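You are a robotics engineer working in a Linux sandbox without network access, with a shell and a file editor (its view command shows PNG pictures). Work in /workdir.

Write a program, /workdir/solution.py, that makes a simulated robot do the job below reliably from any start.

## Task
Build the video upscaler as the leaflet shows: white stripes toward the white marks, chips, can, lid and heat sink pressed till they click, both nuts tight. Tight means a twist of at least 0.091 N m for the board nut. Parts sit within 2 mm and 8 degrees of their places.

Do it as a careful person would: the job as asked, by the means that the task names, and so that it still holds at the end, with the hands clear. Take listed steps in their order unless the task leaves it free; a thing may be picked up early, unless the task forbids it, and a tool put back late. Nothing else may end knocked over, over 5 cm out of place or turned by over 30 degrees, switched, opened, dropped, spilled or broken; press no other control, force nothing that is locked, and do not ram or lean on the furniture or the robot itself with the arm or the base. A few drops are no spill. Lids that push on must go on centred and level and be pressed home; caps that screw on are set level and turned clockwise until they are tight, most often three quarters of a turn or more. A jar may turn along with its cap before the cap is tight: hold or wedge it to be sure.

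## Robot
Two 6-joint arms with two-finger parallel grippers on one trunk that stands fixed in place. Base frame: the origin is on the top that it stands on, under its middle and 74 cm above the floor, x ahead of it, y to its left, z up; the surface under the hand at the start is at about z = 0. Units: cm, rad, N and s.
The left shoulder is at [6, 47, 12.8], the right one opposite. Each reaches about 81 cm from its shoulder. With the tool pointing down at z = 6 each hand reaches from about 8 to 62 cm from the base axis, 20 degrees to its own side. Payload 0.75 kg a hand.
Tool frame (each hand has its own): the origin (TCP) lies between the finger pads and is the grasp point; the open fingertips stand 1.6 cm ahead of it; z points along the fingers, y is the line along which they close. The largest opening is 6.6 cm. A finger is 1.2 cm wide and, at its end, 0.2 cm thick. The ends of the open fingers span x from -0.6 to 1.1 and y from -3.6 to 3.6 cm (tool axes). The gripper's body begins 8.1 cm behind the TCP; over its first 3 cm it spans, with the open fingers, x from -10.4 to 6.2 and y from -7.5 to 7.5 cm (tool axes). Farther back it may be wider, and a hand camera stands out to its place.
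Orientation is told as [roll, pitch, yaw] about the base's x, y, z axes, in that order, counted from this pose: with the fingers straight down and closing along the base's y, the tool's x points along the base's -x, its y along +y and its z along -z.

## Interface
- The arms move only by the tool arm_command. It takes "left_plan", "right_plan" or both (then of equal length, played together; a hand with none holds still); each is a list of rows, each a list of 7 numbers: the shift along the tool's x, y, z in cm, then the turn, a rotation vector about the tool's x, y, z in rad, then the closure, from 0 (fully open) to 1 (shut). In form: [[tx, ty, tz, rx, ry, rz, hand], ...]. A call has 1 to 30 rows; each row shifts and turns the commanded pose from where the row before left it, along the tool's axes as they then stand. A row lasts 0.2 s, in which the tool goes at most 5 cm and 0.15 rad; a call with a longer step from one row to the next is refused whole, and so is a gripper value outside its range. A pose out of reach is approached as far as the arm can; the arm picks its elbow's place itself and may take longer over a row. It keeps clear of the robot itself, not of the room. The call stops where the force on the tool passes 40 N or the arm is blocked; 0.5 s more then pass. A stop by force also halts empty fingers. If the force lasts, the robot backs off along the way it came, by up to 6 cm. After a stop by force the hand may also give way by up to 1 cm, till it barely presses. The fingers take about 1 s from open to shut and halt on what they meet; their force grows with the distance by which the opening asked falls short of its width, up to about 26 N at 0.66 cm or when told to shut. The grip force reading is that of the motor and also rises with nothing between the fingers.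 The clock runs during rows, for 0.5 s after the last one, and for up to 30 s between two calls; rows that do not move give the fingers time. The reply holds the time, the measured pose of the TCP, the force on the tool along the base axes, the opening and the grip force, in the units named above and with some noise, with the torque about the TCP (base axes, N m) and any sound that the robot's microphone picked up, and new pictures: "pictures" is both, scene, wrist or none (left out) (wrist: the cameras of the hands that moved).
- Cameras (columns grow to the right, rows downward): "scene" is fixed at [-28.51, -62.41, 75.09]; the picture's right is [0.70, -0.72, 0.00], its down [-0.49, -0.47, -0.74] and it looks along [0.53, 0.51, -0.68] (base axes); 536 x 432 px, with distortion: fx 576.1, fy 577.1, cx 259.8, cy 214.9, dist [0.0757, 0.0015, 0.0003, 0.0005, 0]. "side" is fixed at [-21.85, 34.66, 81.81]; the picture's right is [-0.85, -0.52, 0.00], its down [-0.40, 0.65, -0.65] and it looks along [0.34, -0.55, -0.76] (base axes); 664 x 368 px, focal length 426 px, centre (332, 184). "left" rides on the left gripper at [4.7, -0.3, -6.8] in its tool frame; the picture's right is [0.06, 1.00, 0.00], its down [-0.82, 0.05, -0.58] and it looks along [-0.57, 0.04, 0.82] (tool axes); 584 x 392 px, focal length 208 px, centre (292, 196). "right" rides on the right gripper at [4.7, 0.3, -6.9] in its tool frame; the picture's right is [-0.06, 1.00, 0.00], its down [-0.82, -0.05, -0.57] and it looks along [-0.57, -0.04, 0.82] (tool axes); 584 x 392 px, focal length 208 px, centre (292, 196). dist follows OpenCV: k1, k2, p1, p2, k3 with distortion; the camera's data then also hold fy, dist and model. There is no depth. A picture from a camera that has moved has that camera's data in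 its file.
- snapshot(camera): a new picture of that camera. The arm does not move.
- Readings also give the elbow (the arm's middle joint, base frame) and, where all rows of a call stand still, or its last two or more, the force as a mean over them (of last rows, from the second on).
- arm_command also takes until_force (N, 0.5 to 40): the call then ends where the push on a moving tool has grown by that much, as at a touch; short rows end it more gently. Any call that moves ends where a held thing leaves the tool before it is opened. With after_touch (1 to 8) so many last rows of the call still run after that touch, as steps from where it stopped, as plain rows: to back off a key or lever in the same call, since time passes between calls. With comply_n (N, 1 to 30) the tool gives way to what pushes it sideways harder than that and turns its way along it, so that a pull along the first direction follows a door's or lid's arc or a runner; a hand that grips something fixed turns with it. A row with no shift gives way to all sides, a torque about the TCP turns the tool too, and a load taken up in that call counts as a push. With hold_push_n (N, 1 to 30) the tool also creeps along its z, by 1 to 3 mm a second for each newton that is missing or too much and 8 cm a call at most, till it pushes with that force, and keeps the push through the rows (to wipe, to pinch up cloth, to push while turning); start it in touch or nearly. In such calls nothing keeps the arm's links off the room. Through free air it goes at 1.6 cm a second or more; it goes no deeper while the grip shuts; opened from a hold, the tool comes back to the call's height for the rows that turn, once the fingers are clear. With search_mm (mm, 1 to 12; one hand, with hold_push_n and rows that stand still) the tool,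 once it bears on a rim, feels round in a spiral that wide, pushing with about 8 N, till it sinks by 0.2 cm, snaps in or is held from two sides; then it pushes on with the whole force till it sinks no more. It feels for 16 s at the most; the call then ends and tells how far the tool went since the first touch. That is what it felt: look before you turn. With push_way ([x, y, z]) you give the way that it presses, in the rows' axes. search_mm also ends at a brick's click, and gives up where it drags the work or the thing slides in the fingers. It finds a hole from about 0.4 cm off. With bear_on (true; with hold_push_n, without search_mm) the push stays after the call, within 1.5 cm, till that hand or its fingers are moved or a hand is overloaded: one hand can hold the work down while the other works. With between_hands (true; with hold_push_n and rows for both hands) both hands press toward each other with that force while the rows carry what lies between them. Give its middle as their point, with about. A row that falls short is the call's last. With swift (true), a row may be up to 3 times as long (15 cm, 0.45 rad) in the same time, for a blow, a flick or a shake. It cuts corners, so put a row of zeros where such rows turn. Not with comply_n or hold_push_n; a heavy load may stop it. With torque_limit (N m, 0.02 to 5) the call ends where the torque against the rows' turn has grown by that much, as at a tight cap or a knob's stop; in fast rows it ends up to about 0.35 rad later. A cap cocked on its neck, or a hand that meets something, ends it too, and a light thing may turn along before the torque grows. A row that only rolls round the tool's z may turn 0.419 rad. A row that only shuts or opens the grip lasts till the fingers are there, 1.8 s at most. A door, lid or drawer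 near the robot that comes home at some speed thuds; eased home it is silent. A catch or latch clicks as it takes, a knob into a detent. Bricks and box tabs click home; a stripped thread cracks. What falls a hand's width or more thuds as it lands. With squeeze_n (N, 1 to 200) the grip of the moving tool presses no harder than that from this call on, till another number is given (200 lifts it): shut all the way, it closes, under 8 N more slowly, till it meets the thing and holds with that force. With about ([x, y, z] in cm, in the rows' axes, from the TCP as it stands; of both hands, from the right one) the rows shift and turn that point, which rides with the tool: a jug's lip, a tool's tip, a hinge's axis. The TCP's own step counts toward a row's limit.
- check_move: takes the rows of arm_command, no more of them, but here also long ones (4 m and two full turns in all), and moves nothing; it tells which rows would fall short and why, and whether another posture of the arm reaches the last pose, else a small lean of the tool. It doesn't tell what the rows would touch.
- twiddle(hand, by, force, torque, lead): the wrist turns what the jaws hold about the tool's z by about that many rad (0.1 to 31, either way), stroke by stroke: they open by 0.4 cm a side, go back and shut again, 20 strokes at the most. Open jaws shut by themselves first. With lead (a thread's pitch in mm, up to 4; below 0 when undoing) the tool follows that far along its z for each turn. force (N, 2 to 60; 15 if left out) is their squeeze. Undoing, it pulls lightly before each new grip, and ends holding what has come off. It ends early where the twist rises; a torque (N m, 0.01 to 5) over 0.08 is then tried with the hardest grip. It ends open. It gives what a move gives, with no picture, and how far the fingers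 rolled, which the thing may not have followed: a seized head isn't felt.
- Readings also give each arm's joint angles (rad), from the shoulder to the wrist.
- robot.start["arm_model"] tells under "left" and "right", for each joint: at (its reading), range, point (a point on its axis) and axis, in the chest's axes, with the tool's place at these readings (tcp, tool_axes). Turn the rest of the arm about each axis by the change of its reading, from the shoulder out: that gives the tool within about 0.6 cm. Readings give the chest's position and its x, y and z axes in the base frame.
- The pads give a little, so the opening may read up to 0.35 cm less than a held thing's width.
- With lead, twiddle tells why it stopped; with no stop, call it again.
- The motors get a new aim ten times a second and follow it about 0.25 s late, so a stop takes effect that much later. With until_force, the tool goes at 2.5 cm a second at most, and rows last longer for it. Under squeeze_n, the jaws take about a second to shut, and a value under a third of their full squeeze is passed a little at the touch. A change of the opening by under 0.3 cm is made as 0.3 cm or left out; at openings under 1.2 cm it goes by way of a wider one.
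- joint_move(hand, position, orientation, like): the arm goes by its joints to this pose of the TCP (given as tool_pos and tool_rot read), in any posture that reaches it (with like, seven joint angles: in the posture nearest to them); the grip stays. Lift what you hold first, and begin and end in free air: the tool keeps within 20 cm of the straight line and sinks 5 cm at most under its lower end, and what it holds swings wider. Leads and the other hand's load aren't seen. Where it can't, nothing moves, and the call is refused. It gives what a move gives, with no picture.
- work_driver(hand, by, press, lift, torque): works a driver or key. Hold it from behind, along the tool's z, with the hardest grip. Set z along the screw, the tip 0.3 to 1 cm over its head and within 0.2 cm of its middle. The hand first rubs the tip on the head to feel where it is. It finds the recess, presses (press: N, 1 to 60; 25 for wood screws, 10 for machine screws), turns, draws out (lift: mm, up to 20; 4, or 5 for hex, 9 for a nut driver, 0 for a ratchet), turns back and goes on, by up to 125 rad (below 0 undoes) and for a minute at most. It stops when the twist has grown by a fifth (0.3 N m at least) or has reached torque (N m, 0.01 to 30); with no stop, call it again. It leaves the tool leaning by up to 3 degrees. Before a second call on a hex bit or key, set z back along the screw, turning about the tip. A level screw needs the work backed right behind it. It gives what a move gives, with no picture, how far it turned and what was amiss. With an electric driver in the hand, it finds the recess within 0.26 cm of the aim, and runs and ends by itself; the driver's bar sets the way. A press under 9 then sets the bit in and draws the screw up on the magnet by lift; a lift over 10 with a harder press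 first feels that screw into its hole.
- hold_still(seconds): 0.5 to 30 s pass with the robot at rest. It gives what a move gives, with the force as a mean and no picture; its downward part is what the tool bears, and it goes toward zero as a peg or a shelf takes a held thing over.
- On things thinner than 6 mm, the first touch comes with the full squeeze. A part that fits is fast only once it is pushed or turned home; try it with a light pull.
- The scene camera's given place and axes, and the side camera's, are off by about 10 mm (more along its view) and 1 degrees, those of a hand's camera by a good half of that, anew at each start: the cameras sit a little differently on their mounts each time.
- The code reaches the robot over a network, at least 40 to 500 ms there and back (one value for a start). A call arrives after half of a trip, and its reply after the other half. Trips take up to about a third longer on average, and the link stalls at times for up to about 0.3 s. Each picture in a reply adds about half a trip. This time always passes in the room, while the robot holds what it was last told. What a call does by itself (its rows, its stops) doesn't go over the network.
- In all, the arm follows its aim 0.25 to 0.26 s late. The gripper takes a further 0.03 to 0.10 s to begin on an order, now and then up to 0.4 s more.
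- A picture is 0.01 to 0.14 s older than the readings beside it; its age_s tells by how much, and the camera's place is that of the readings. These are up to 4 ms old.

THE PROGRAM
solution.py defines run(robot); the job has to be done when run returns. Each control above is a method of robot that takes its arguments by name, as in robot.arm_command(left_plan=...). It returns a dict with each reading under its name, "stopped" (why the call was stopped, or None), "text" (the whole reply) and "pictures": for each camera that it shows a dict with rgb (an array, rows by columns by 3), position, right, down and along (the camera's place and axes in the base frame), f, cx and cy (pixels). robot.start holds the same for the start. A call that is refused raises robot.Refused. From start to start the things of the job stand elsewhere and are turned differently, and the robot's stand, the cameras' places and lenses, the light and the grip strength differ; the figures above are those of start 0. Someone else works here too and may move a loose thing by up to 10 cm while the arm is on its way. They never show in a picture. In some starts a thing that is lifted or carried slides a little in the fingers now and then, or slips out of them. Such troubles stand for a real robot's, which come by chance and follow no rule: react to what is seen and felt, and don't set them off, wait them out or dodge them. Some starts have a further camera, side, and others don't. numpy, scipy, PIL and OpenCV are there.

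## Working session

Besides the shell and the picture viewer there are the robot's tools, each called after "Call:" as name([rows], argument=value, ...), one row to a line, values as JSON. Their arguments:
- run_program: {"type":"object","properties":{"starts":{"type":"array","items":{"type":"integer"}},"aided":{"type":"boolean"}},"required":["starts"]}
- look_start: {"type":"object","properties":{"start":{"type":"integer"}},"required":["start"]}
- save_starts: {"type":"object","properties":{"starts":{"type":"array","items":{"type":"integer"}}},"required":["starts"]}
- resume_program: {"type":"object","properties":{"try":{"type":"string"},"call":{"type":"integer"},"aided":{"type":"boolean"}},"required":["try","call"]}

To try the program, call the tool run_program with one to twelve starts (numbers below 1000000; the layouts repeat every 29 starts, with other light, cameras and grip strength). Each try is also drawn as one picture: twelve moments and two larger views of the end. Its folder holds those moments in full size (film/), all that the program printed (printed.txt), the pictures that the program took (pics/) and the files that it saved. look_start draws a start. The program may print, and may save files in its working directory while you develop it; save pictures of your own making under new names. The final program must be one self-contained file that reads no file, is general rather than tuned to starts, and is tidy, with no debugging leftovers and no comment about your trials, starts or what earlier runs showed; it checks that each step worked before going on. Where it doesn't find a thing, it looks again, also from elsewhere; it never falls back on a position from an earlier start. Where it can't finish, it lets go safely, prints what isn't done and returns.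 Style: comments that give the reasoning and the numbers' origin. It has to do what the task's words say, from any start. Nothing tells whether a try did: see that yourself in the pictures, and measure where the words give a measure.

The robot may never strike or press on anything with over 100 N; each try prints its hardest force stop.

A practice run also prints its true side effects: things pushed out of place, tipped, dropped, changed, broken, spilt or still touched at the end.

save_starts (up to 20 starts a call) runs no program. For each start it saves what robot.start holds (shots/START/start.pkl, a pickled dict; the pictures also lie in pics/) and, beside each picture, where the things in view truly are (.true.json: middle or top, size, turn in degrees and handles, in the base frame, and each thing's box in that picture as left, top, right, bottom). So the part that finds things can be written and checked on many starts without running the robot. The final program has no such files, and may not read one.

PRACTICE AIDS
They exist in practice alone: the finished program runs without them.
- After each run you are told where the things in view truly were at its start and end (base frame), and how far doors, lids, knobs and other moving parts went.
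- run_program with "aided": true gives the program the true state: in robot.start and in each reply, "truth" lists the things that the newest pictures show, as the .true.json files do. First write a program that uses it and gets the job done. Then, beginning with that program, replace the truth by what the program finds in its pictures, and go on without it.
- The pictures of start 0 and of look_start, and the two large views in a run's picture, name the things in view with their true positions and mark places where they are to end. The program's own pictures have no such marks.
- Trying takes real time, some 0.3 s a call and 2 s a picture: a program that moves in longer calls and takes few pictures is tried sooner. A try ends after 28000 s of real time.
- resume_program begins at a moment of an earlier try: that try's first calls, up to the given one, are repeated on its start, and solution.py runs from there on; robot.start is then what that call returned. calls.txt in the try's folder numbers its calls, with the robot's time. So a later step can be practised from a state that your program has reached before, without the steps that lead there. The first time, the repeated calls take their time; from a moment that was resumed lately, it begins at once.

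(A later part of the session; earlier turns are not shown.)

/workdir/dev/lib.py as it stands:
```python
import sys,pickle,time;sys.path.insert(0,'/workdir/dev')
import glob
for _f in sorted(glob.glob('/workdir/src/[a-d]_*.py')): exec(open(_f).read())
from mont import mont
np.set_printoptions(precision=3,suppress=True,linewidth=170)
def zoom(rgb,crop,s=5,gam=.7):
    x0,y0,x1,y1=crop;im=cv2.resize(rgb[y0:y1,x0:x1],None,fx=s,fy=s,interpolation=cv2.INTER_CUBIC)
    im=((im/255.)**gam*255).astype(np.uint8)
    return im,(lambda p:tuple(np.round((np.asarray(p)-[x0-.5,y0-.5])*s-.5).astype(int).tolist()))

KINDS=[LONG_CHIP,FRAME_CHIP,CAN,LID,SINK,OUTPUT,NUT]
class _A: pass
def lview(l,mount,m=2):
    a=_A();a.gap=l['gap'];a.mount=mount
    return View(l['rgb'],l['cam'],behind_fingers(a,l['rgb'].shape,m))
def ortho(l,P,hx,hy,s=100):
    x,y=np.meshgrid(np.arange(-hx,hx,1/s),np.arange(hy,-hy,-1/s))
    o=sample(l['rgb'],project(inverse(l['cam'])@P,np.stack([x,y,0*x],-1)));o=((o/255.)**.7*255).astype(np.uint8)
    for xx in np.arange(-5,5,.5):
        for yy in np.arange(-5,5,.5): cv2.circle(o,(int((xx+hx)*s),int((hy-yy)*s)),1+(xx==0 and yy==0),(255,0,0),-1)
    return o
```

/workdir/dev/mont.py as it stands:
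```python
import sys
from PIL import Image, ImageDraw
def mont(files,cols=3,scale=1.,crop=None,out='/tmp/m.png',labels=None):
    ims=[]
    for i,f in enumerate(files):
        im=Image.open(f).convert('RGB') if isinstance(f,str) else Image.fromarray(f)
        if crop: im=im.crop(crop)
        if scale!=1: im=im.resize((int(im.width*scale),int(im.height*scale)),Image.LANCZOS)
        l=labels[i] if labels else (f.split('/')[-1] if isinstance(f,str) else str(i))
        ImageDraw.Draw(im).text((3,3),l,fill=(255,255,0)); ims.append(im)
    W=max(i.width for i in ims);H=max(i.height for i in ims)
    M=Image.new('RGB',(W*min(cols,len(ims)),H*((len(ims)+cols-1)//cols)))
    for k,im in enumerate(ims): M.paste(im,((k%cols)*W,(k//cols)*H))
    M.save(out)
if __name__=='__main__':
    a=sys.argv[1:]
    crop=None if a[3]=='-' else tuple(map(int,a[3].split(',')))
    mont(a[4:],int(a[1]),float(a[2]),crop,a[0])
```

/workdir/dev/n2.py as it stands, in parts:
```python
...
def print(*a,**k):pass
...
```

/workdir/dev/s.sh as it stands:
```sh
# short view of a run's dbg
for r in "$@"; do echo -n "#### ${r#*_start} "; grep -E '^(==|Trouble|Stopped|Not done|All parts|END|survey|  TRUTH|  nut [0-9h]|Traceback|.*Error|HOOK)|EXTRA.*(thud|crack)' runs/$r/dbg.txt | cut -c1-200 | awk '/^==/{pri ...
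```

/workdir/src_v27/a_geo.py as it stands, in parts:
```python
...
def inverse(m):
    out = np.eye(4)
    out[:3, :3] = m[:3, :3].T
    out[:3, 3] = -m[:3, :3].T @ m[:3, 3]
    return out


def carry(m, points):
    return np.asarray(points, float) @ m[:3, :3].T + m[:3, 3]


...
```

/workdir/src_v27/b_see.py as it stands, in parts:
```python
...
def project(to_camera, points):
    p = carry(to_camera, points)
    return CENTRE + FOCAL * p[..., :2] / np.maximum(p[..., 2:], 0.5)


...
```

View /workdir/start0/pics/000_scene.png

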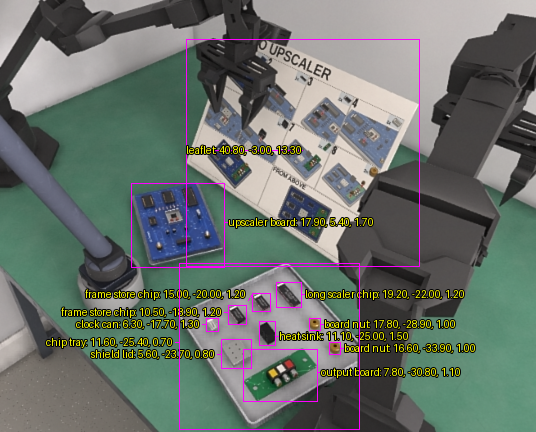

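```bash
cd /workdir && sh dev/s.sh $(ls runs | grep -E '^02[78]') 2>&1 | cut -c1-260 | head -90
```

```text
#### 100 (7 0.17 0.63) lo fr fr cl sh he ou bo [n16 z3.988 h-0.02 t0.125] bo Trouble: the board nut has slid in the fingers
  TRUTH 918.9 [('upscal', [15.3, -0.1, 1.7], -86.0, 0), ('board ', [11.4, -7.0, 4.5], -83.0, 1), ('board ', [20.2, -6.5, 3.0], -107.0, 0)]
Trouble: the board nut is not in the fingers
  TRUTH 989.9 [('upscal', [15.3, -0.2, 1.7], -86.0, 0), ('board ', [12.7, -0.6, 2.3], -121.0, 137), ('board ', [20.2, -6.6, 3.0], -106.0, 0)]
Trouble: the board nut is not to be seen
  TRUTH 1052.7 [('upscal', [15.3, -0.2, 1.7], -86.0, 0), ('board ', [12.7, -0.6, 2.3], -121.0, 137), ('board ', [20.2, -6.6, 3.0], -106.0, 0)]
Trouble: the board nut is not to be seen
  TRUTH 1115.5 [('upscal', [15.3, -0.2, 1.7], -86.0, 0), ('board ', [12.7, -0.6, 2.3], -121.0, 137), ('board ', [20.2, -6.6, 3.0], -106.0, 0)]
Trouble: the board nut is not to be seen
  TRUTH 1176.1 [('upscal', [15.3, -0.2, 1.7], -86.0, 0), ('board ', [12.7, -0.6, 2.3], -121.0, 137), ('board ', [20.2, -6.6, 3.0], -106.0, 0)]
Trouble: the board nut is not to be seen
  TRUTH 1236.6 [('upscal', [15.3, -0.2, 1.7], -86.0, 0), ('board ', [12.7, -0.6, 2.3], -121.0, 137), ('board ', [20.2, -6.6, 3.0], -106.0, 0)]
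Stopped: 6 tries have failed
Not done: board nut
END 1240.3
#### 103 (7 0.15 0.65) lo fr fr cl Trouble: the clock can is not in its seat
  TRUTH 406.1 [('upscal', [16.4, 0.2, 1.7], -79.0, 0), ('clock ', [12.3, 0.1, 2.3], -79.0, 0)]
Trouble: the clock can may lie askew, so it goes back to the tray
  TRUTH 463.5 [('upscal', [16.4, 0.2, 1.7], -79.0, 0), ('clock ', [12.3, 0.4, 3.6], -80.0, 0)]
sh he ou bo [n16 z4.235 h0.03 t0.113] bo [n16 z4.311 h0.01 t0.123] OK END 1451.5
#### 117 (7 0.13 0.64) lo Trouble: the long scaler chip has slid in the fingers
  TRUTH 110.9 [('upscal', [16.5, 0.4, 1.7], -75.0, 0), ('long s', [19.1, 6.1, 3.3], -75.0, 2)]
fr Trouble: the frame store chip has slid in the fingers
  TRUTH 267.2 [('upscal', [16.5, 0.4, 1.7], -75.0, 0), ('frame ', [16.0, -20.0, 1.2], -96.0, 0), ('frame ', [15.1, 6.1, 3.3], -75.0, 1)]
fr cl sh he ou bo Trouble: stopped in row 10 (right hand): the held thing left the tool; the commanded pose is now the measured one
  TRUTH 786.0 [('upscal', [16.5, 0.4, 1.7], -75.0, 0), ('board ', [20.0, -28.4, 1.0], -96.0, 0), ('board ', [23.7, -16.9, 1.2], 118.0, 42)]
[n16 z4.158 h0.01 t0.119] bo Trouble: the board nut is not in the fingers
  TRUTH 1119.0 [('upscal', [16.5, 0.5, 1.7], -75.0, 0), ('board ', [22.6, -5.0, 3.0], -83.0, 0), ('board ', [3.9, 6.0, 0.6], -120.0, 0)]
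Trouble: the board nut is not to be seen
  TRUTH 1169.2 [('upscal', [16.5, 0.5, 1.7], -75.0, 0), ('board ', [22.6, -5.0, 3.0], -83.0, 0), ('board ', [3.9, 6.0, 0.6], -120.0, 0)]
Trouble: the board nut is not to be seen
  TRUTH 1224.2 [('upscal', [16.5, 0.5, 1.7], -75.0, 0), ('board ', [22.6, -5.0, 3.0], -83.0, 0), ('board ', [3.9, 6.0, 0.6], -120.0, 0)]
Trouble: the board nut is not to be seen
  TRUTH 1279.0 [('upscal', [16.5, 0.5, 1.7], -75.0, 0), ('board ', [22.6, -5.0, 3.0], -83.0, 0), ('board ', [3.9, 6.0, 0.6], -120.0, 0)]
Trouble: the board nut is not to be seen
  TRUTH 1329.5 [('upscal', [16.5, 0.5, 1.7], -75.0, 0), ('board ', [22.6, -5.0, 3.0], -83.0, 0), ('board ', [3.9, 6.0, 0.6], -120.0, 0)]
Trouble: the board nut is not to be seen
  TRUTH 1380.3 [('upscal', [16.5, 0.5, 1.7], -75.0, 0), ('board ', [22.6, -5.0, 3.0], -83.0, 0), ('board ', [3.9, 6.0, 0.6], -120.0, 0)]
Stopped: 6 tries have failed
Stopped: a pose is out of reach
Not done: board nut
END 1380.3
#### 118 (7 0.14 0.63) lo fr fr cl sh he ou bo [n16 z4.309 h-0.01 t0.132] bo [n16 z4.157 h-0.02 t0.133] OK END 1052.0
#### 120 (7 0.17 0.74) lo fr fr cl Trouble: the clock can has slid in the fingers
  TRUTH 269.6 [('upscal', [15.8, 0.1, 1.7], -96.0, 0), ('clock ', [11.7, 1.0, 3.6], -96.0, 1)]
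sh he ou bo [n16 z4.276 h-0.03 t0.132] bo [n16 z4.498 h0.01 t0.124] OK END 1036.5
#### 121 (7 0.2 0.71) lo fr fr Trouble: the frame store chip has slid in the fingers
  TRUTH 221.0 [('upscal', [17.1, 1.5, 1.7], -91.0, 0), ('frame ', [17.2, 7.7, 1.9], -91.0, 0), ('frame ', [12.9, 7.5, 3.1], -91.0, 2)]
Trouble: the frame store chip has slid in the fingers
  TRUTH 294.7 [('upscal', [17.1, 1.5, 1.7], -91.0, 0), ('frame ', [17.2, 7.7, 1.9], -91.0, 0), ('frame ', [13.1, 7.7, 3.3], -91.0, 2)]
cl sh he ou bo [n16 z4.065 h0.01 t0.111] bo Trouble: the board nut has slid in the fingers
  TRUTH 1037.6 [('upscal', [17.0, 1.7, 1.7], -91.0, 0), ('board ', [21.3, -5.1, 3.0], -109.0, 0), ('board ', [12.4, -5.0, 4.4], -92.0, 3)]
Trouble: the board nut has slid in the fingers
  TRUTH 1115.0 [('upscal', [17.0, 1.7, 1.7], -91.0, 0), ('board ', [21.3, -5.1, 3.0], -109.0, 0), ('board ', [12.4, -5.1, 4.6], -91.0, 2)]
Trouble: the board nut is not in the fingers
  TRUTH 1468.0 [('upscal', [17.6, 2.8, 1.7], -98.0, 0), ('board ', [21.0, -4.6, 3.0], -116.0, 0), ('board ', [12.3, -3.4, 3.0], -121.0, 0)]
Trouble: the board nut is not in the fingers
  TRUTH 1611.8 [('upscal', [17.6, 3.5, 1.7], -100.0, 0), ('board ', [20.7, -4.0, 3.0], -118.0, 0), ('board ', [12.0, -2.5, 3.0], -121.0, 0)]
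[n0 z4.362 h0.06 t0.107] OK END 1783.5
#### 122 (7 0.18 0.74) lo fr fr cl sh he ou bo [n16 z4.024 h-0.08 t0.128] bo [n16 z4.224 h-0.03 t0.149] OK END 992.0
#### 123 (7 0.16 0.77) lo fr fr cl sh he ou bo [n16 z4.417 h-0.01 t0.15] bo [n16 z4.284 h0.03 t0.126] OK END 969.5
#### 124 (7 0.2 0.65) lo fr fr cl sh he ou bo [n16 z4.121 h-0.01 t0.158] bo [n16 z4.341 h0.02 t0.126] OK END 956.5
#### 125 (7 0.16 0.65) lo fr fr cl sh he ou bo [n16 z4.109 h-0.01 t0.108] bo [n16 z4.103 h-0.01 t0.106] OK END 1325.1
#### 126 (7 0.18 0.7) lo fr fr cl sh he ou bo [n16 z4.177 h-0.01 t0.158] bo [n16 z4.463 h-0.04 t0.142] OK END 960.6
#### 127 (7 0.23 0.66) lo fr fr cl sh he ou bo [n16 z4.223 h-0.03 t0.155] bo [n16 z4.248 h-0.02 t0.126] OK END 1020.8
#### 100 (7 0.2 0.63) lo HOOK 0.57 [([20.6, -12.3, 0.3], 147.0, 180)]
fr HOOK 0.38 []
fr HOOK 0.38 []
cl HOOK 0.22 []
sh HOOK 0.92 []
he HOOK 0.68 [([16.3, -11.8, 1.9], -91.0, 37)]
ou HOOK 0.57 [([13.6, -16.1, 2.0], -91.0, 2)]
bo HOOK 0.65 [([19.7, -28.5, 1.0], -102.0, 0), ([16.7, -16.8, 2.0], -81.0, 2)]
bo HOOK 0.88 []
END 532.1
#### 101 (7 0.14 0.67) lo HOOK 0.12 [([23.8, -22.1, 1.2], -98.0, 128)]
fr Trouble a pose is out of reach
Traceback (most recent call last):
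Traceback (most recent call last):
END 130.8
#### 102 (7 0.16 0.8) lo HOOK 0.35 [([16.4, -13.7, 0.7], 169.0, 180)]
fr Trouble a pose is out of reach
Traceback (most recent call last):
Traceback (most recent call last):
END 133.3
#### 103 (7 0.15 0.65) lo HOOK 0.38 [([18.9, -11.1, 1.1], 74.0, 164)]
fr HOOK 0.11 [([12.7, -19.3, 1.2], -90.0, 0), ([8.1, -19.6, 1.2], -89.0, 0)]
fr HOOK 0.99 [([12.1, 4.9, 2.0], -83.0, 18), ([8.1, -19.6, 1.2], -89.0, 0)]
cl HOOK 0.73 [([3.4, -8.9, 0.4], -32.0, 180)]
sh HOOK 0.96 [([14.8, -1.6, 2.3], -79.0, 12)]
```

```bash
cd /workdir && diff src_v27/e_job.py src/e_job.py | grep '^<' | head -150; python3 dev/d2.py 030
```

```text
< TRAY_SIGHTS = [(14, -7), (13, -15), (13, -22), (13, -29)]
< WIDE_SIGHTS = [(22, -28), (4, -28), (22, -18), (6, -18), (19, -9), (17, 0), (16, 7)]
<         self.scans, self.ruled_out = [], []
<         self.taken = None  # the hand's pose where it first took the present part
<         self.astray = False  # that part has been taken and not been laid back
<         top = max(far * (clear + TIP), target[2, 3])
<         start, end = (shifted(p, (0, 0, max(0, top - p[2, 3]))) for p in (self.arm.tool, target))
<             raise Trouble(self.arm.reply["stopped"])
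<         if np.linalg.norm(gap_between(target, self.arm.tool)[:3])>.8: print('  SHORT',target[:3,3],gap_between(target, self.arm.tool)) #DBG
<         if np.linalg.norm(gap_between(target, self.arm.tool)[:3]) > 2.5:
<             raise Trouble("the hand does not get where it should")
<         self.scans, self.ruled_out = [], []
<         self.arm.closure = 0.0
<             self.scans.append(self.arm.look())
<     def covered(self, shifts):
<         free = draw([(slab(10.6, 7.6), 1)], 24, step, yaw) > 0
<         for view in self.scans:
<             pixels = project(inverse(view.camera), grid)
<             r, g, b = cv2.split(sample(colour(view.rgb), pixels))
<             free |= inside(view.rgb, pixels) & (g - np.maximum(r, b) > 0.05 * (g + 20))
<             self.scan([TRAY_SIGHTS[0], TRAY_SIGHTS[1], (17, 2)])
<                     + 0.2 * self.covered(shifts))
<             print('cramped',self.cramped(np.zeros(3)),self.cramped(shift),self.covered(shift),shift) #DBG
<             self.scans = []
<     def on_board(self, part):
<         return np.all(np.abs((inverse(self.board) @ part)[:2, 3]) < (10.0, 7.0))
<     def candidates(self, kind, anywhere):
<         """Where the scans show something like the part, the likeliest first."""
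<         for view in self.scans:
<             found += [(likeness, part) for likeness, part in search_part(kind, view, middle, 16, turns)
<                       if likeness > kind.least - 0.2 and not self.on_board(part)]
<             if anywhere and np.linalg.norm(view.camera[:2, 3] - self.board[:2, 3]) < 15:
<                 middle = (*self.board[:2, 3], BOARD_TOP + 0.4 + kind.tall)
<                 found += [(likeness, part)
<                           for likeness, part in search_part(kind, view, middle, 11, turns)
<                           if likeness > kind.least - 0.2 and self.on_board(part)]
<         # Farther out stands the leaflet, whose drawings look like the parts; nearer, the trunk.
<         found = [(likeness, part) for likeness, part in sorted(found, key=lambda f: -f[0])
<                  if part[0, 3] < 26 and np.linalg.norm(part[:2, 3]) > 9]
<         low, high = (BOARD_TOP, 3.7) if self.on_board(part) else (0, TRAY_FLOOR + kind.stand)
<         fits = likeness > kind.least and low - 0.35 < part[2, 3] - kind.tall < high + 0.4
<         return part if fits else None
<         """Goes by the last scan, then scans the tray anew, then all the bench within reach."""
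<         fitted = [carry(self.board, step.place)[:2] for step in self.done]
<         near = TRAY_SIGHTS + [(17, 2)] * self.astray
<         for places, tries in (([], 1), (near, 4), (WIDE_SIGHTS, 6)):
<             if places:
<                 self.scan(places)
<             anywhere = self.astray or places is WIDE_SIGHTS
<             looks = on_any_ground(kind) if anywhere else kind
<             for part in self.candidates(looks, anywhere):
<                 if tries and all(np.linalg.norm(part[:2, 3] - p) > 1.5 for p in self.ruled_out + fitted):
<                     tries -= 1
<                     self.ruled_out.append(part[:2, 3])
<         """The pads give, so the opening reads up to 0.35 cm short."""
<         if not -0.35 < self.arm.gap - kind.width < 0.25:
<         self.held, self.astray = kind, True
<         if self.taken is None:
<             self.taken = arm.tool
<     def put_down(self):
<         """Lays what the fingers still hold back where it came from, and gets clear."""
<         arm, kind = self.arm, self.held
<         arm.play(arm.rest(3))
<         if kind and arm.gap > kind.width - 0.35:
<             self.go(shifted(self.taken, (0, 0, 2)), CLEAR + kind.tall)
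<             arm.descend(self.taken, -0.8, 1.0)
<             self.astray = False
<         self.held = None
<         arm.aim = arm.chain.forward(arm.q)
<         self.go(level(*arm.tool[:2, 3], 0) @ hand_at(0, 0, 10, AHEAD))
<         self.scans = []
<     def stroke(self, end):
<         """Turns the held nut till the wrist reads `end`. Returns the twists that it bore, if any."""
<         arm, twists = self.arm, []
<         while arm.q[5] < end - 0.1:
<             if not twists and arm.roll(end - arm.q[5], 0.2, torque_limit=0.07):
<             if len(twists) > 1 and max(twists[-2:]) < TIGHT / 2:
<                 twists = []
<             elif len(twists) > 5 or sum(twist > 1.35 * TIGHT for twist in twists) > 1:
<         return twists
<     def turn_nut(self):
<         arm = self.arm
<         end, best, firm = arm.q[5] + STROKE / 2, 0.0, 0
<         for count in range(24):
<             twists = self.stroke(end)
<             if len(twists) > 1:
<                 best, firm = max(best, sorted(twists)[-2]), firm + 1
<             if best > 1.15 * TIGHT or firm > 3:
<             if count == 0:
<                 arm.play(arm.rest(3))
<                 arm.push(min(0, 7.5 - arm.force[2]))
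<         print('  nut',count,arm.tool[:3,3],round(best,3)) #DBG
<         return best
<         twist = self.turn_nut()
<         if height > 0.2 and twist > TIGHT:
<             raise Stuck("the nut jams %.1f cm short of home" % height)
<             part = self.find(kind)
<             askew = self.astray and self.on_board(part)
<             grip = self.pick(kind, part)
<             if askew:
<                 raise Trouble("the %s may lie askew, so it goes back to the tray" % kind.name)
<                     self.put_down()
<             except Stuck:
<                 raise
<         raise Stuck("%d tries have failed" % tries)
<             self.taken, self.astray, self.seated = None, False, False
<             self.persist(lambda: self.fit(step), 6)
<             self.put_down()
## 030_start100
long s d <19,5,2.0 y-85 t0> slid<19,5,3.3 y-85 t3> stopped in row 10 (right hand): the force on the tool passed its limit at 40 N (the readings are from after the stop); the commanded pose is now the measured one<38,-34,0.3 y-180 t0> FAILED
frame  d <15,6,2.1 y-86 t5> DONE
frame  d <11,6,2.0 y-85 t0> slid<11,6,2.9 y-85 t2> slid<11,6,3.1 y-85 t1> FAILED
clock  s <11,-0,3.6 y-85 t1> slid<11,-0,3.3 y-85 t1> DONE
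shield d <15,0,2.0 y-85 t0> DONE
heat s s <19,-2,6.2 y-106 t0> DONE
output d <14,-6,2.9 y-106 t0> DONE
board  d  notup<30,-27,3.6 y87 t8> nohold FAILED
board  unseen<30,-27,3.6 y87 t8> unseen unseen FAILED
## 030_start103
long s s <19,5,3.1 y-79 t1> DONE
frame  t <15,-18,0.7 y71 t180> nohold<15,-18,0.7 y70 t180> nohold<15,-18,0.7 y69 t180> FAILED
frame  t <16,-18,0.7 y69 t180> <6,-8,0.3 y-85 t180> notup reach<16,-18,0.7 y69 t180> <30,-34,0.3 y-175 t180> FAILED
## 030_start105
long s d <22,5,2.0 y-97 t0> DONE
frame  t <17,-4,2.1 y88 t148> nohold<15,-4,2.5 y82 t174> DONE
frame  d <18,6,2.2 y82 t180> <14,7,2.1 y-99 t5> short<18,6,2.2 y82 t180> <14,7,2.1 y-99 t7> short FAILED
clock  d <13,1,2.1 y-97 t0> DONE
shield d <17,0,2.0 y-97 t0> DONE
heat s s <21,-3,5.9 y-99 t1> DONE
output t <11,-28,1.1 y-90 t0> nohold<13,-28,1.1 y-91 t0> nohold<15,-26,1.1 y-82 t0> FAILED
board  d  DONE
board  s <15,-1,6.2 y-100 t0> DONE
## 030_start118
long s s  DONE
frame  d <17,6,2.0 y-75 t0> nohold DONE
frame  t <13,-0,2.0 y-44 t18> nohold<11,-2,0.3 y-89 t0> nohold FAILED
clock  s <14,-1,3.7 y-75 t0> DONE
shield d <18,0,2.0 y-76 t0> DONE
heat s s <23,-0,5.9 y-76 t0> DONE
output d <21,-11,1.2 y-79 t16> notup<33,-40,0.7 y179 t0> nohold<34,-40,0.7 y179 t0> FAILED
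board  s <21,0,6.3 y-76 t0> DONE
board  d <18,-8,2.1 y-97 t90> notup<30,-32,0.7 y180 t90> slid<16,-7,5.1 y-166 t90> FAILED
```

```bash
cd /workdir && ls runs | cut -c1-3 | uniq -c | tr '\n' ' '; for f in runs/02[2-7]*/dbg.txt; do awk -v f=$f '/^== /{k=$2} /in hand/{l=$0; gsub(/[][]/," ",l); split(l,a," "); if (a[3]^2+a[4]^2>0.0025) print substr(f,6,12),k,$0} /left the tool/&&/EXTRA/{print substr(f,6,12),k,"LEFT"} /^Trouble.*not in the fing/{print substr(f,6,12),k,"NOTIN"}' $f; done
```

```text
      1 003       1 004       1 005       2 006       1 007       2 008       2 009       1 010       1 011       1 012       1 013       1 014       1 015       1 016       1 017       1 018       1 019       1 020       1 021       2 022       4 023      12 024      12 025       1 026      12 027       8 028       6 029       4 030 022_start9/d frame   in hand [-0.137  0.021  0.01 ] 0.71 1.18
022_start9/d frame   in hand [-0.172  0.015  0.011] 0.75 1.18
022_start9/d frame   in hand [-0.175  0.021  0.011] 0.75 1.18
022_start9/d frame   in hand [-0.165  0.026  0.01 ] 0.73 1.18
022_start9/d frame   in hand [-0.17   0.013  0.01 ] 0.74 1.18
022_start9/d frame   in hand [-0.169  0.02   0.01 ] 0.75 1.18
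022_start9/d frame   in hand [-0.173  0.017  0.012] 0.76 1.18
023_start9/d board   in hand [0.058 0.022 0.   ] 0.3 1.37
024_start101 board   in hand [-0.096  0.006  0.   ] 0.23 1.39
024_start101 board   in hand [ 0.06  -0.019  0.   ] 0.23 1.39
024_start105 board   in hand [ 0.066 -0.001  0.   ] 0.31 1.38
024_start105 board   in hand [0.053 0.002 0.   ] 0.36 1.39
024_start106 board   in hand [0.147 0.005 0.   ] 0.32 1.38
024_start106 board   in hand [ 0.06  -0.012  0.   ] 0.28 1.38
024_start108 board   in hand [ 0.064 -0.002  0.   ] 0.19 1.36
024_start110 board   in hand [0.056 0.002 0.   ] 0.39 1.39
024_start111 long   in hand [0.101 0.    0.001] 0.64 1.44
025_start100 frame   in hand [ 0.156 -0.004  0.001] 0.69 1.43
025_start100 board LEFT
025_start102 board   in hand [0.126 0.031 0.   ] 0.86 1.37
025_start103 board LEFT
025_start103 board NOTIN
025_start116 heat   in hand [ 0.078 -0.006  0.001] 0.8 1.23
025_start117 board   in hand [ 0.157 -0.035  0.   ] 0.9 1.38
026_start103  LEFT
027_start100 board   in hand [-0.194 -0.005  0.   ] 0.9 1.39
027_start100 board LEFT
027_start100 board NOTIN
027_start117 long   in hand [ 0.112 -0.003  0.   ] 0.56 1.51
027_start117 frame   in hand [ 0.092 -0.002  0.001] 0.73 1.43
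027_start117 board LEFT
027_start117 board NOTIN
027_start120 clock   in hand [ 0.099 -0.001 -0.   ] 0.86 1.15
027_start121 frame   in hand [ 0.197 -0.006  0.   ] 0.86 1.44
027_start121 frame   in hand [0.152 0.004 0.   ] 0.88 1.44
027_start121 board   in hand [ 0.052 -0.004  0.   ] 0.92 1.38
027_start121 board   in hand [0.084 0.    0.   ] 0.93 1.38
027_start121 board LEFT
027_start121 board NOTIN
027_start121 board NOTIN
```

```bash
cd /workdir && cat > dev/sl1.py <<'E'
exec(open('dev/lib.py').read())
import sys
for r in sys.argv[1:]:
    LOG=pickle.load(open('runs/%s/log.pkl'%r,'rb'))[0]
    print(r)
    for l in LOG:
        if not l['truth'] or not 0.9<l['gap']<4.3: continue
        for u in l['truth']:
            if u['name']==l['tag']:
                p=carry(inverse(l['tool']),u['centre'])
                if np.linalg.norm(p[:2])<1.3 and p[2]<2.6: print('  ',l['tag'][:6],round(l['t']),p.round(2),u['tilt'],l['gap'],l['tool'][:3,3].round(1))
E
python3 dev/sl1.py 027_start100 027_start117 027_start121; grep -n -B12 -A3 'left the tool' runs/025_start100/dbg.txt | cut -c1-200 | head -40
```

```text
027_start100
   long s 61 [-0.23  1.15  1.43] 0 1.5 [ 22.  -22.1   2.6]
   frame  142 [-0.04  1.18  1.59] 0 1.5 [ 13.3 -19.1   2.8]
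   frame  197 [-0.17  1.19  1.58] 0 1.5 [ 17.8 -20.1   2.8]
   clock  262 [-0.04  1.19  1.58] 0 1.16 [  9.  -18.    2.9]
   shield 326 [-0.07  1.17  1.44] 0 2.92 [  8.6 -24.1   2.2]
   heat s 396 [-0.22  1.17  1.51] 0 1.22 [ 14.1 -25.4   3. ]
   output 476 [-0.16  1.15  1.51] 0 4.08 [ 11.  -31.2   2.6]
   board  521 [-0.01  1.2   1.22] 0 1.46 [ 19.9 -33.7   2.2]
   board  528 [-0.16  1.26  1.24] 0 1.46 [19.1 -0.6  8. ]
   board  530 [-0.15  1.28  1.21] 0 1.46 [21.8 -6.6  5.9]
   board  909 [-0.12  1.25  1.39] 0 1.46 [ 21.  -28.7   2.4]
   board  974 [-0.18  1.16  1.27] 0 1.39 [ 21.  -28.4   2.3]
   board  980 [-0.22  1.28  1.35] 1 1.39 [14.5 -0.6  7.8]
   board  982 [-0.22  1.26  1.4 ] 0 1.39 [12.6 -7.3  5.9]
027_start117
   long s 104 [-0.34  1.13  1.52] 0 1.51 [ 21.6 -22.    2.7]
   long s 171 [-0.28  1.11  1.56] 0 1.51 [ 21.6 -21.7   2.8]
   frame  260 [-0.27  1.15  1.56] 0 1.51 [ 12.6 -20.    2.8]
   frame  331 [-0.19  1.09  1.55] 4 1.49 [ 12.6 -19.7   2.8]
   frame  401 [-0.14  1.19  1.69] 1 1.43 [ 17.2 -20.3   2.9]
   clock  468 [-0.13  1.19  1.57] 0 1.19 [  8.2 -19.2   2.9]
   shield 557 [-0.15  1.09  1.49] 0 2.94 [  8.5 -25.3   2.3]
   heat s 636 [-0.05  1.07  1.67] 0 1.24 [ 16.9 -27.9   3.2]
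   output 733 [-0.35  1.    1.4 ] 0 4.08 [ 11.5 -32.1   2.5]
   board  780 [-0.1   1.02  1.41] 0 1.4 [ 20.6 -33.7   2.4]
   board  830 [-0.07  1.07  1.39] 0 1.43 [ 21.2 -28.5   2.4]
   board  836 [-0.35  1.16  1.28] 0 1.43 [20.1  0.5  7.7]
   board  839 [-0.36  1.14  1.33] 1 1.43 [23.7 -5.2  6. ]
027_start121
   long s 70 [-0.91  0.76  1.49] 0 1.5 [ 18.1 -19.7   2.7]
   frame  135 [-0.69  0.71  1.55] 0 1.5 [ 13.5 -18.9   2.7]
   frame  213 [-0.74  0.79  1.55] 0 1.5 [  8.8 -19.4   2.8]
   frame  287 [-0.67  0.75  1.58] 0 1.5 [  8.9 -19.2   2.8]
   frame  360 [-0.8   0.73  1.69] 0 1.44 [  8.9 -19.3   2.9]
   clock  437 [-0.68  0.75  1.37] 0 1.17 [  4.5 -19.5   2.7]
   shield 522 [-0.59  0.63  1.47] 0 2.94 [  5.8 -25.3   2.3]
   heat s 604 [-0.63  0.67  1.57] 0 1.23 [ 11.3 -24.9   3.1]
   output 708 [-0.82  0.51  1.32] 0 4.08 [ 10.1 -31.6   2.4]
   board  763 [-0.64  0.61  1.25] 0 1.38 [ 18.8 -26.3   2.2]
   board  773 [-0.62  1.11  1.16] 0 1.38 [22.4 -6.1  6.2]
   board  1026 [-0.56  0.59  1.47] 1 1.38 [ 19.3 -31.5   2.5]
   board  1033 [-0.54  1.14  1.61] 2 1.38 [15.9  0.7  7.7]
   board  1036 [-0.46  1.05  1.64] 3 1.38 [13.4 -5.5  6. ]
   board  1038 [-0.47  1.05  1.63] 3 1.38 [13.4 -5.5  6. ]
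   board  1104 [-0.62  0.54  1.31] 0 1.38 [ 19.1 -31.3   2.3]
   board  1111 [-0.49  1.19  1.54] 1 1.38 [15.8  1.3  7.6]
   board  1114 [-0.44  1.02  1.5 ] 2 1.38 [13.4 -5.6  6.1]
   board  1115 [-0.46  1.01  1.49] 2 1.38 [13.4 -5.6  6.1]
   board  1185 [-0.66  0.59  1.11] 0 1.38 [ 19.4 -31.3   2.1]
   board  1195 [-0.5   1.03  1.18] 0 1.38 [13.5 -5.6  6.1]
168-Trouble: the board is not to be seen from close by
169-  TRUTH 1039.7 [('upscal', [15.4, -0.1, 1.7], -85.0, 0), ('board ', [20.3, -6.5, 3.0], -85.0, 0), ('board ', [11.6, -7.3, 3.0], -86.0, 0)]
170-  reset [-0.011  0.009 -0.3   -0.008  0.002 -0.   ] None
171- cand board nut 
172- cand board nut 0.78 [12.8 -7.1] -90 | 0.76 [21.8 -6.4] -90 | 0.50 [15.8 -6.8] -90
173- recog 0.83 -85 0.43 [12.823 -7.245  3.   ] -90.0
174- recog 0.80 -54 0.85 [12.792 -6.95   3.   ] -90.0
175- recog 0.82 -53 0.89 [12.783 -7.308  3.69 ] -90.0
176-  down 10  (14 3 130|2) (-8 -4 101|2) (-7 -6 93|1) (-8 1 85|2) (-5 7 72|2) (-6 2 61|2) (3 -1 47|2) (7 -2 32|1) (4 0 23|3) (5 3 11|2) (5 -3 0|2) [-6.  1. -0.]
177- pick z 3.69 closing [0.056 0.007 0.005] held [ 0.075 -0.049  0.031 -0.001 -0.009  0.   ] 0.89 1.39
178-Trouble: the board nut may lie askew, so it goes back to the tray
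179-  TRUTH 1079.7 [('upscal', [15.3, -0.2, 2.0], -85.0, 2), ('board ', [20.3, -6.6, 3.4], -86.0, 2), ('board ', [11.5, -7.3, 3.5], -86.0, 2)]
180:   EXTRA 1082.7 None stopped in row 9 (right hand): the held thing left the tool; the commanded pose is now the measured one
181:Trouble: stopped in row 9 (right hand): the held thing left the tool; the commanded pose is now the measured one
182-  TRUTH 1083.5 [('upscal', [17.3, -10.5, 2.4], -77.0, 4), ('board ', [23.2, -16.1, 4.1], -77.0, 4), ('board ', [14.6, -18.0, 4.4], -78.0, 4)]
183-  reset [ 0.01   0.    -0.011 -0.001 -0.     0.001] None
184- cand board nut 
```

```bash
cd /workdir && grep -n -B14 -A1 'Trouble: the board nut is not in the fing' runs/027_start117/dbg.txt | cut -c1-230 | head -40;  grep -n -B8 -A1 'left the tool' runs/027_start117/dbg.txt | cut -c1-230 | head -12; grep -n -B8 -A1 'left the tool' runs/027_start100/dbg.txt | cut -c1-230 | head -12; grep -n -B22 -A1 'left the tool' runs/027_start121/dbg.txt | cut -c1-200 | head -30
```

```text
176-  down 15  (-2 -1 143|0) (-2 3 139|1) (-8 -6 136|0) (-3 -2 121|1) (3 -6 101|0) (5 -5 95|1) (3 -3 88|1) (2 2 60|1) (2 9 60|2) (-1 11 54|1) (-3 5 42|2) (-2 -1 22|2) (0 -5 12|1) (0 2 7|1) (0 2 2|8) (0 2 2|13) [ 3.  0. -1.]
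177-  nut height 0.01 0.119
178-== board nut 1042.6
179- cand board nut 0.84 [ 21.2 -28.6] -90 | 0.55 [ 24.9 -17.4] -90 | 0.50 [ 21.2 -28.1] -90
180- recog 0.46 -189 0.84 [ 24.705 -17.345   1.6  ] -90.0
181- cand board nut 0.57 [ 24.9 -17.3] -90
182- recog 0.40 104 0.21 [ 24.859 -16.97    1.6  ] -90.0
183- cand board nut 0.78 [24.  -5.2] -90 | 0.75 [23.9 -4.8] -90 | 0.66 [ 24.8 -17.4] -90 | 0.51 [18.2 -6.3] -90 | 0.50 [21.1 -5.6] -90
184- recog 0.58 -189 0.86 [ 24.723 -17.357   1.6  ] -90.0
185- recog 0.75 -171 0.94 [ 24.731 -17.316   1.6  ] -90.0
186- recog 0.75 -170 0.94 [ 24.728 -17.338   1.657] -90.0
187-  down 10  (6 -6 134|2) (-1 -6 116|2) (2 -7 103|1) (1 -4 94|2) (-1 3 77|3) (-4 4 75|2) (-3 8 62|2) (-2 -2 49|2) (-2 3 37|2) (-5 -7 20|2) (-2 -8 4|2) [ 1. -0. -2.]
188- pick z 1.66 closing [-0.166 -0.08  -0.001] held [-0.261 -0.115  0.012 -0.001  0.001 -0.   ] 0.88 1.7
189-  board 14 [-0.003  0.032 -0.001  0.001 -0.002  0.003]
190:Trouble: the board nut is not in the fingers
191-  TRUTH 1119.0 [('upscal', [16.5, 0.5, 1.7], -75.0, 0), ('board ', [22.6, -5.0, 3.0], -83.0, 0), ('board ', [3.9, 6.0, 0.6], -120.0, 0)]
144-  down 19  (6 -10 198|1) (7 -8 173|1) (7 18 162|2) (8 14 143|-0) (-11 10 139|0) (-9 7 137|2) (-7 5 123|1) (-5 0 113|1) (5 5 108|2) (6 -6 97|1) (7 -1 89|2) (7 -5 66|1) (7 0 61|1) (4 1 42|2) (-3 -2 27|2) (-2 2 22|2) (-2 3 1|1) (
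145-== board nut 760.0
146- cand board nut 0.87 [ 20.6 -33.8] -90 | 0.84 [ 21.2 -28.6] -90
147- recog 0.86 -105 0.96 [ 20.595 -33.717   1.6  ] -90.0
148- recog 0.91 -28 0.78 [ 20.596 -33.686   1.6  ] -90.0
149- recog 0.91 -28 0.78 [ 20.594 -33.701   1.645] -90.0
150-  down 12  (2 25 161|1) (0 16 144|2) (4 2 124|2) (0 0 115|2) (-1 2 105|2) (-7 6 93|2) (-4 1 83|2) (-5 6 69|2) (2 7 59|2) (-1 -3 43|3) (-2 3 29|2) (3 -4 18|2) (1 3 -1|1) [-0.  1. -4.]
151- pick z 1.65 closing [-0.049  0.056  0.004] held [-0.044  0.033  0.032 -0.001 -0.     0.   ] 0.73 1.4
152:   EXTRA 785.1 None stopped in row 10 (right hand): the held thing left the tool; the commanded pose is now the measured one
153:Trouble: stopped in row 10 (right hand): the held thing left the tool; the commanded pose is now the measured one
154-  TRUTH 786.0 [('upscal', [16.5, 0.4, 1.7], -75.0, 0), ('board ', [20.0, -28.4, 1.0], -96.0, 0), ('board ', [23.7, -16.9, 1.2], 118.0, 42)]
181- cand board nut 0.84 [ 21.  -28.3] -90 | 0.83 [ 21.  -28.3] -90
182- recog 0.87 -89 0.91 [ 21.007 -28.316   1.6  ] -90.0
183- recog 0.92 -43 0.90 [ 21.026 -28.322   1.6  ] -90.0
184- recog 0.92 -43 0.90 [ 21.027 -28.318   1.59 ] -90.0
185-  down 11  (-6 -5 147|1) (-8 -15 119|2) (4 2 113|3) (6 4 101|2) (8 5 84|2) (-4 3 68|2) (-2 8 55|2) (-2 5 47|1) (0 7 37|2) (0 1 22|2) (2 1 10|2) (0 -5 1|1) [-3. -0. -0.]
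186- pick z 1.59 closing [-0.006 -0.074  0.   ] held [-0.067 -0.011  0.122  0.003  0.     0.   ] 0.86 1.39
187-  board 30 [ 0.009  0.004  0.016 -0.004  0.002  0.001]
188-  in hand [-0.001 -0.003  0.   ] 0.89 1.39
189:   EXTRA 989.1 None stopped in row 1 (right hand): the held thing left the tool; the commanded pose is now the measured one
190-  down 7  (-12 -8 163|0) (4 -5 161|1) (3 9 160|1) (5 1 138|1) (1 -11 125|0) (2 -14 111|0) (1 -17 94|1) (1 -18 77|1) [14. -3.  2.]
178- recog 0.91 -35 0.97 [ 19.445 -31.285   1.6  ] -90.0
179- recog 0.91 -35 0.97 [ 19.445 -31.275   1.579] -90.0
180-  down 12  (1 10 154|2) (-3 -6 138|2) (-3 1 129|2) (3 1 117|3) (4 -2 92|2) (2 6 90|3) (-2 3 74|2) (-5 9 54|2) (-7 8 45|2) (-9 -10 30|1) (9 -14 19|2) (8 -12 6|3) (5 -5 -18|2) [ 1.  3. -7.]
181- pick z 1.58 closing [-0.01  -0.087  0.006] held [-0.087 -0.03   0.271 -0.001  0.004 -0.   ] 0.93 1.38
182-  board 31 [-0.001 -0.003  0.02  -0.001  0.003 -0.   ]
183-  in hand [-0.002  0.003  0.   ] 0.93 1.38
184-  down 12  (-2 -7 198|2) (-1 -2 176|2) (1 -3 166|1) (-1 -4 155|2) (2 -15 119|0) (2 -16 114|0) (-1 -16 81|-1) (0 -9 71|0) (1 -4 53|4) (1 -3 53|5) (1 -3 53|7) (1 -3 53|10) (1 -3 53|11) [16. -3.  4.]
185-   EXTRA 1352.3 None stopped in row 8 (right hand): the torque grew by the amount asked; the commanded pose is now the measured one
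186-  creep 35 1.12 0.051 0.025 1.38
187-  creep 35 1.0 0.075 0.025 1.38
188-  creep 35 0.88 0.102 0.025 1.41
189-  creep 35 0.77 0.154 0.025 1.41
190-  creep 35 0.64 0.093 0.025 1.44
191-  creep 35 0.52 0.09 0.025 1.47
192-   EXTRA 1400.7 None stopped in row 2 (right hand): the torque grew by the amount asked; the commanded pose is now the measured one
193-  creep 35 2.28 0.105 0.025 1.41
194-  creep 35 2.17 0.13 0.025 1.44
195-  creep 35 2.03 0.001 0.025 1.44
196-  creep 35 1.91 -0.013 0.025 1.38
197-   EXTRA 1430.2 None stopped in row 3 (right hand): the torque grew by the amount asked; the commanded pose is now the measured one
198-  creep 35 1.63 0.043 0.025 1.02
199-  creep 35 1.51 0.023 0.025 0.87
200:   EXTRA 1446.1 None stopped in row 3 (right hand): the held thing left the tool; the commanded pose is now the measured one
201-  creep 35 0.96 -0.029 0.025 0.0
```

```bash
cd /workdir && for r in 030_start105 030_start118 030_start103 030_start100; do echo "## $r"; grep -E '^(==| laid| recog|Trouble| pick|  fetch| changes)' runs/$r/dbg.txt | awk '/^==/{k=$2; f=0} /laid/{f=1} f&&/recog/{printf "%s %s %s %s|",k,$2,$3,$4} f&&/^( pick|Trouble)/{print substr($0,1,30);f=0}'; done; echo; cat runs/02[57]*/dbg.txt | awk '/^==/{k=$2} /recog/{l=$2" "$3" "$4} /^ pick/{print k,l}' | python3 -c "
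import sys,collections,numpy as np
D=collections.defaultdict(list)
for l in sys.stdin:
    a=l.split();D[a[0]].append([float(x) for x in a[1:]])
for k,v in D.items(): print(k,len(v),*[np.percentile(np.array(v)[:,i],[0,5,50,100]).round(2) for i in range(3)])"
```

```text
## 030_start105
long 0.83 194 0.82|long 0.80 181 0.79|long 0.80 181 0.80| pick z 0.73 closing [-0.036  
frame 0.77 38 0.78|frame 0.75 41 0.74|frame 0.75 42 0.74| pick z 0.61 closing [ 0.042  
clock 0.91 -71 0.96|clock 0.91 -62 0.95|clock 0.92 -56 0.95| pick z 1.08 closing [ 0.027 -
shield 0.84 -48 0.89|shield 0.91 -46 0.93|shield 0.93 -46 0.93| pick z 0.82 closing [-0.035  
heat 0.91 -22 0.86|heat 0.88 -11 0.78|heat 0.88 -11 0.78| pick z 2.23 closing [-0.049 -
board 0.89 -47 0.95|board 0.86 -61 0.99|board 0.86 -61 0.98| pick z 1.27 closing [-0.008 -
board 0.88 -40 0.95|board 0.86 -56 0.99|board 0.86 -56 0.99| pick z 1.27 closing [-0.011  
## 030_start118
long 0.78 174 0.67|long 0.80 165 0.74|long 0.80 165 0.74| pick z 0.65 closing [-0.001  
frame 0.83 170 0.80|frame 0.83 158 0.84|frame 0.84 157 0.84| pick z 0.68 closing [ 0.031 -
clock 0.91 -74 0.87|clock 0.87 -74 0.91|clock 0.88 -73 0.91| pick z 0.82 closing [-0.015 -
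shield 0.68 -73 0.86|shield 0.88 -56 0.91|shield 0.88 -56 0.91| pick z 0.80 closing [ 0.018 -
heat 0.89 -19 0.80|heat 0.87 -15 0.76|heat 0.87 -14 0.76| pick z 2.19 closing [-0.011 -
output 0.01 -2 0.75|Trouble: the output board does
board 0.89 -61 0.98|board 0.86 -43 0.98|board 0.86 -43 0.98| pick z 1.20 closing [ 0.034  
board 0.77 13 0.55|Trouble: the board nut does no
board 0.64 -15 0.55|board 0.78 -11 0.25|board 0.78 -9 0.15| pick z 1.22 closing [0.341 0.
## 030_start103
long 0.76 210 0.69|long 0.72 203 0.62|long 0.72 203 0.62| pick z 0.65 closing [ 0.046  
frame 0.73 45 0.72|frame 0.73 51 0.65|frame 0.75 53 0.67|Trouble: the frame store chip 
## 030_start100
long 0.78 210 0.67|long 0.74 181 0.61|long 0.74 181 0.62| pick z 0.60 closing [ 0.021 -
Trouble: stopped in row 10 (ri
frame 0.80 201 0.78|frame 0.77 216 0.74|frame 0.77 218 0.75| pick z 0.58 closing [-0.028 -
frame 0.81 217 0.79|frame 0.76 209 0.74|frame 0.77 210 0.74| pick z 0.58 closing [-0.004 -
frame 0.81 214 0.78|frame 0.76 197 0.73|frame 0.76 197 0.73| pick z 0.64 closing [ 0.041 -
clock 0.92 -105 0.69|clock 0.90 -123 0.74|clock 0.90 -123 0.74| pick z 0.79 closing [ 0.019 -
clock 0.91 -99 0.64|clock 0.89 -134 0.71|clock 0.89 -133 0.71| pick z 0.82 closing [ 0.025 -
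shield 0.69 -105 0.86|shield 0.74 -103 0.82|shield 0.75 -105 0.83| pick z 0.73 closing [ 0.03  -
heat 0.90 -16 0.81|heat 0.83 -8 0.75|heat 0.83 -8 0.75| pick z 2.12 closing [-0.002 -
output 0.96 112 0.96|output 0.95 114 0.96|output 0.96 114 0.95| pick z 1.41 closing [-0.012 -
board 0.78 -40 0.50|board 0.69 -69 0.73|board 0.78 -93 0.93|Trouble: the board nut does no

long 25 [0.87 0.87 0.9  0.92] [144.  147.8 194.  232. ] [0.76 0.76 0.82 0.88]
frame 52 [0.86 0.87 0.91 0.95] [121.  132.1 173.  231. ] [0.81 0.82 0.89 0.93]
clock 27 [0.71 0.73 0.79 0.87] [-126.  -120.6  -79.   -53. ] [0.67 0.68 0.82 0.95]
shield 24 [0.73 0.74 0.84 0.92] [-111.    -99.85  -67.5   -40.  ] [0.74 0.79 0.84 0.91]
heat 25 [0.92 0.93 0.95 0.97] [-51.  -45.6 -29.  -19. ] [0.91 0.92 0.94 0.97]
output 24 [0.95 0.95 0.97 0.98] [ 62.   66.   81.5 117. ] [0.93 0.94 0.96 0.97]
board 57 [0.75 0.84 0.91 0.93] [-170.   -61.4  -38.   -24. ] [0.78 0.84 0.92 0.98]
```

```bash
cd /workdir && cat > dev/n3.py <<'E'
exec(open('dev/lib.py').read())
ims=[]
for r in ('030_start118','027_start100','027_start117'):
    LOG=pickle.load(open('runs/%s/log.pkl'%r,'rb'))[0]
    c=[]
    for l in LOG:
        for u in l['truth'] or []:
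            if u['name']=='board nut' and u['tilt']>30:
                p=carry(inverse(l['cam']),np.array(u['centre'])+[1.0,0.2,0]);px=project(inverse(l['cam']),np.array(u['centre'])+[1.0,0.2,0])
                if p[2]>0 and 50<px[0]<534 and 50<px[1]<342: c.append((np.linalg.norm(p),l,px,u))
    c.sort(key=lambda t:t[0])
    for d,l,px,u in c[:8:2]:
        x,y=px.astype(int);print(r,d.round(1),u['centre'],u['tilt'],u.get('size'))
        ims.append(zoom(l['rgb'],(x-50,y-50,x+50,y+50),3)[0])
ims+= [np.zeros_like(ims[0])]*(-len(ims)%4)
cv2.imwrite('m.png',np.vstack([np.hstack(ims[i:i+4]) for i in range(0,len(ims),4)])[...,::-1])
E
python3 dev/n3.py
```

```text
030_start118 7.8 [30.3, -31.7, 0.7] 90 [1.5, 1.5, 1.2]
030_start118 8.1 [16.1, -7.1, 5.1] 90 [1.5, 1.5, 1.2]
030_start118 9.8 [17.9, -8.0, 2.1] 90 [1.5, 1.5, 1.2]
030_start118 11.6 [30.5, -31.7, 0.7] 90 [1.5, 1.5, 1.2]
027_start100 10.8 [12.7, -0.6, 2.3] 137 [1.5, 1.5, 1.2]
027_start100 10.9 [12.7, -0.6, 2.3] 137 [1.5, 1.5, 1.2]
027_start100 11.0 [12.7, -0.6, 2.3] 137 [1.5, 1.5, 1.2]
027_start100 11.0 [12.7, -0.6, 2.3] 137 [1.5, 1.5, 1.2]
027_start117 8.8 [23.4, -16.7, 1.2] 36 [1.5, 1.5, 1.2]
027_start117 11.9 [23.7, -16.9, 1.2] 42 [1.5, 1.5, 1.2]
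027_start117 12.2 [23.7, -16.9, 1.2] 42 [1.5, 1.5, 1.2]
027_start117 17.4 [23.7, -16.9, 1.2] 42 [1.5, 1.5, 1.2]
```

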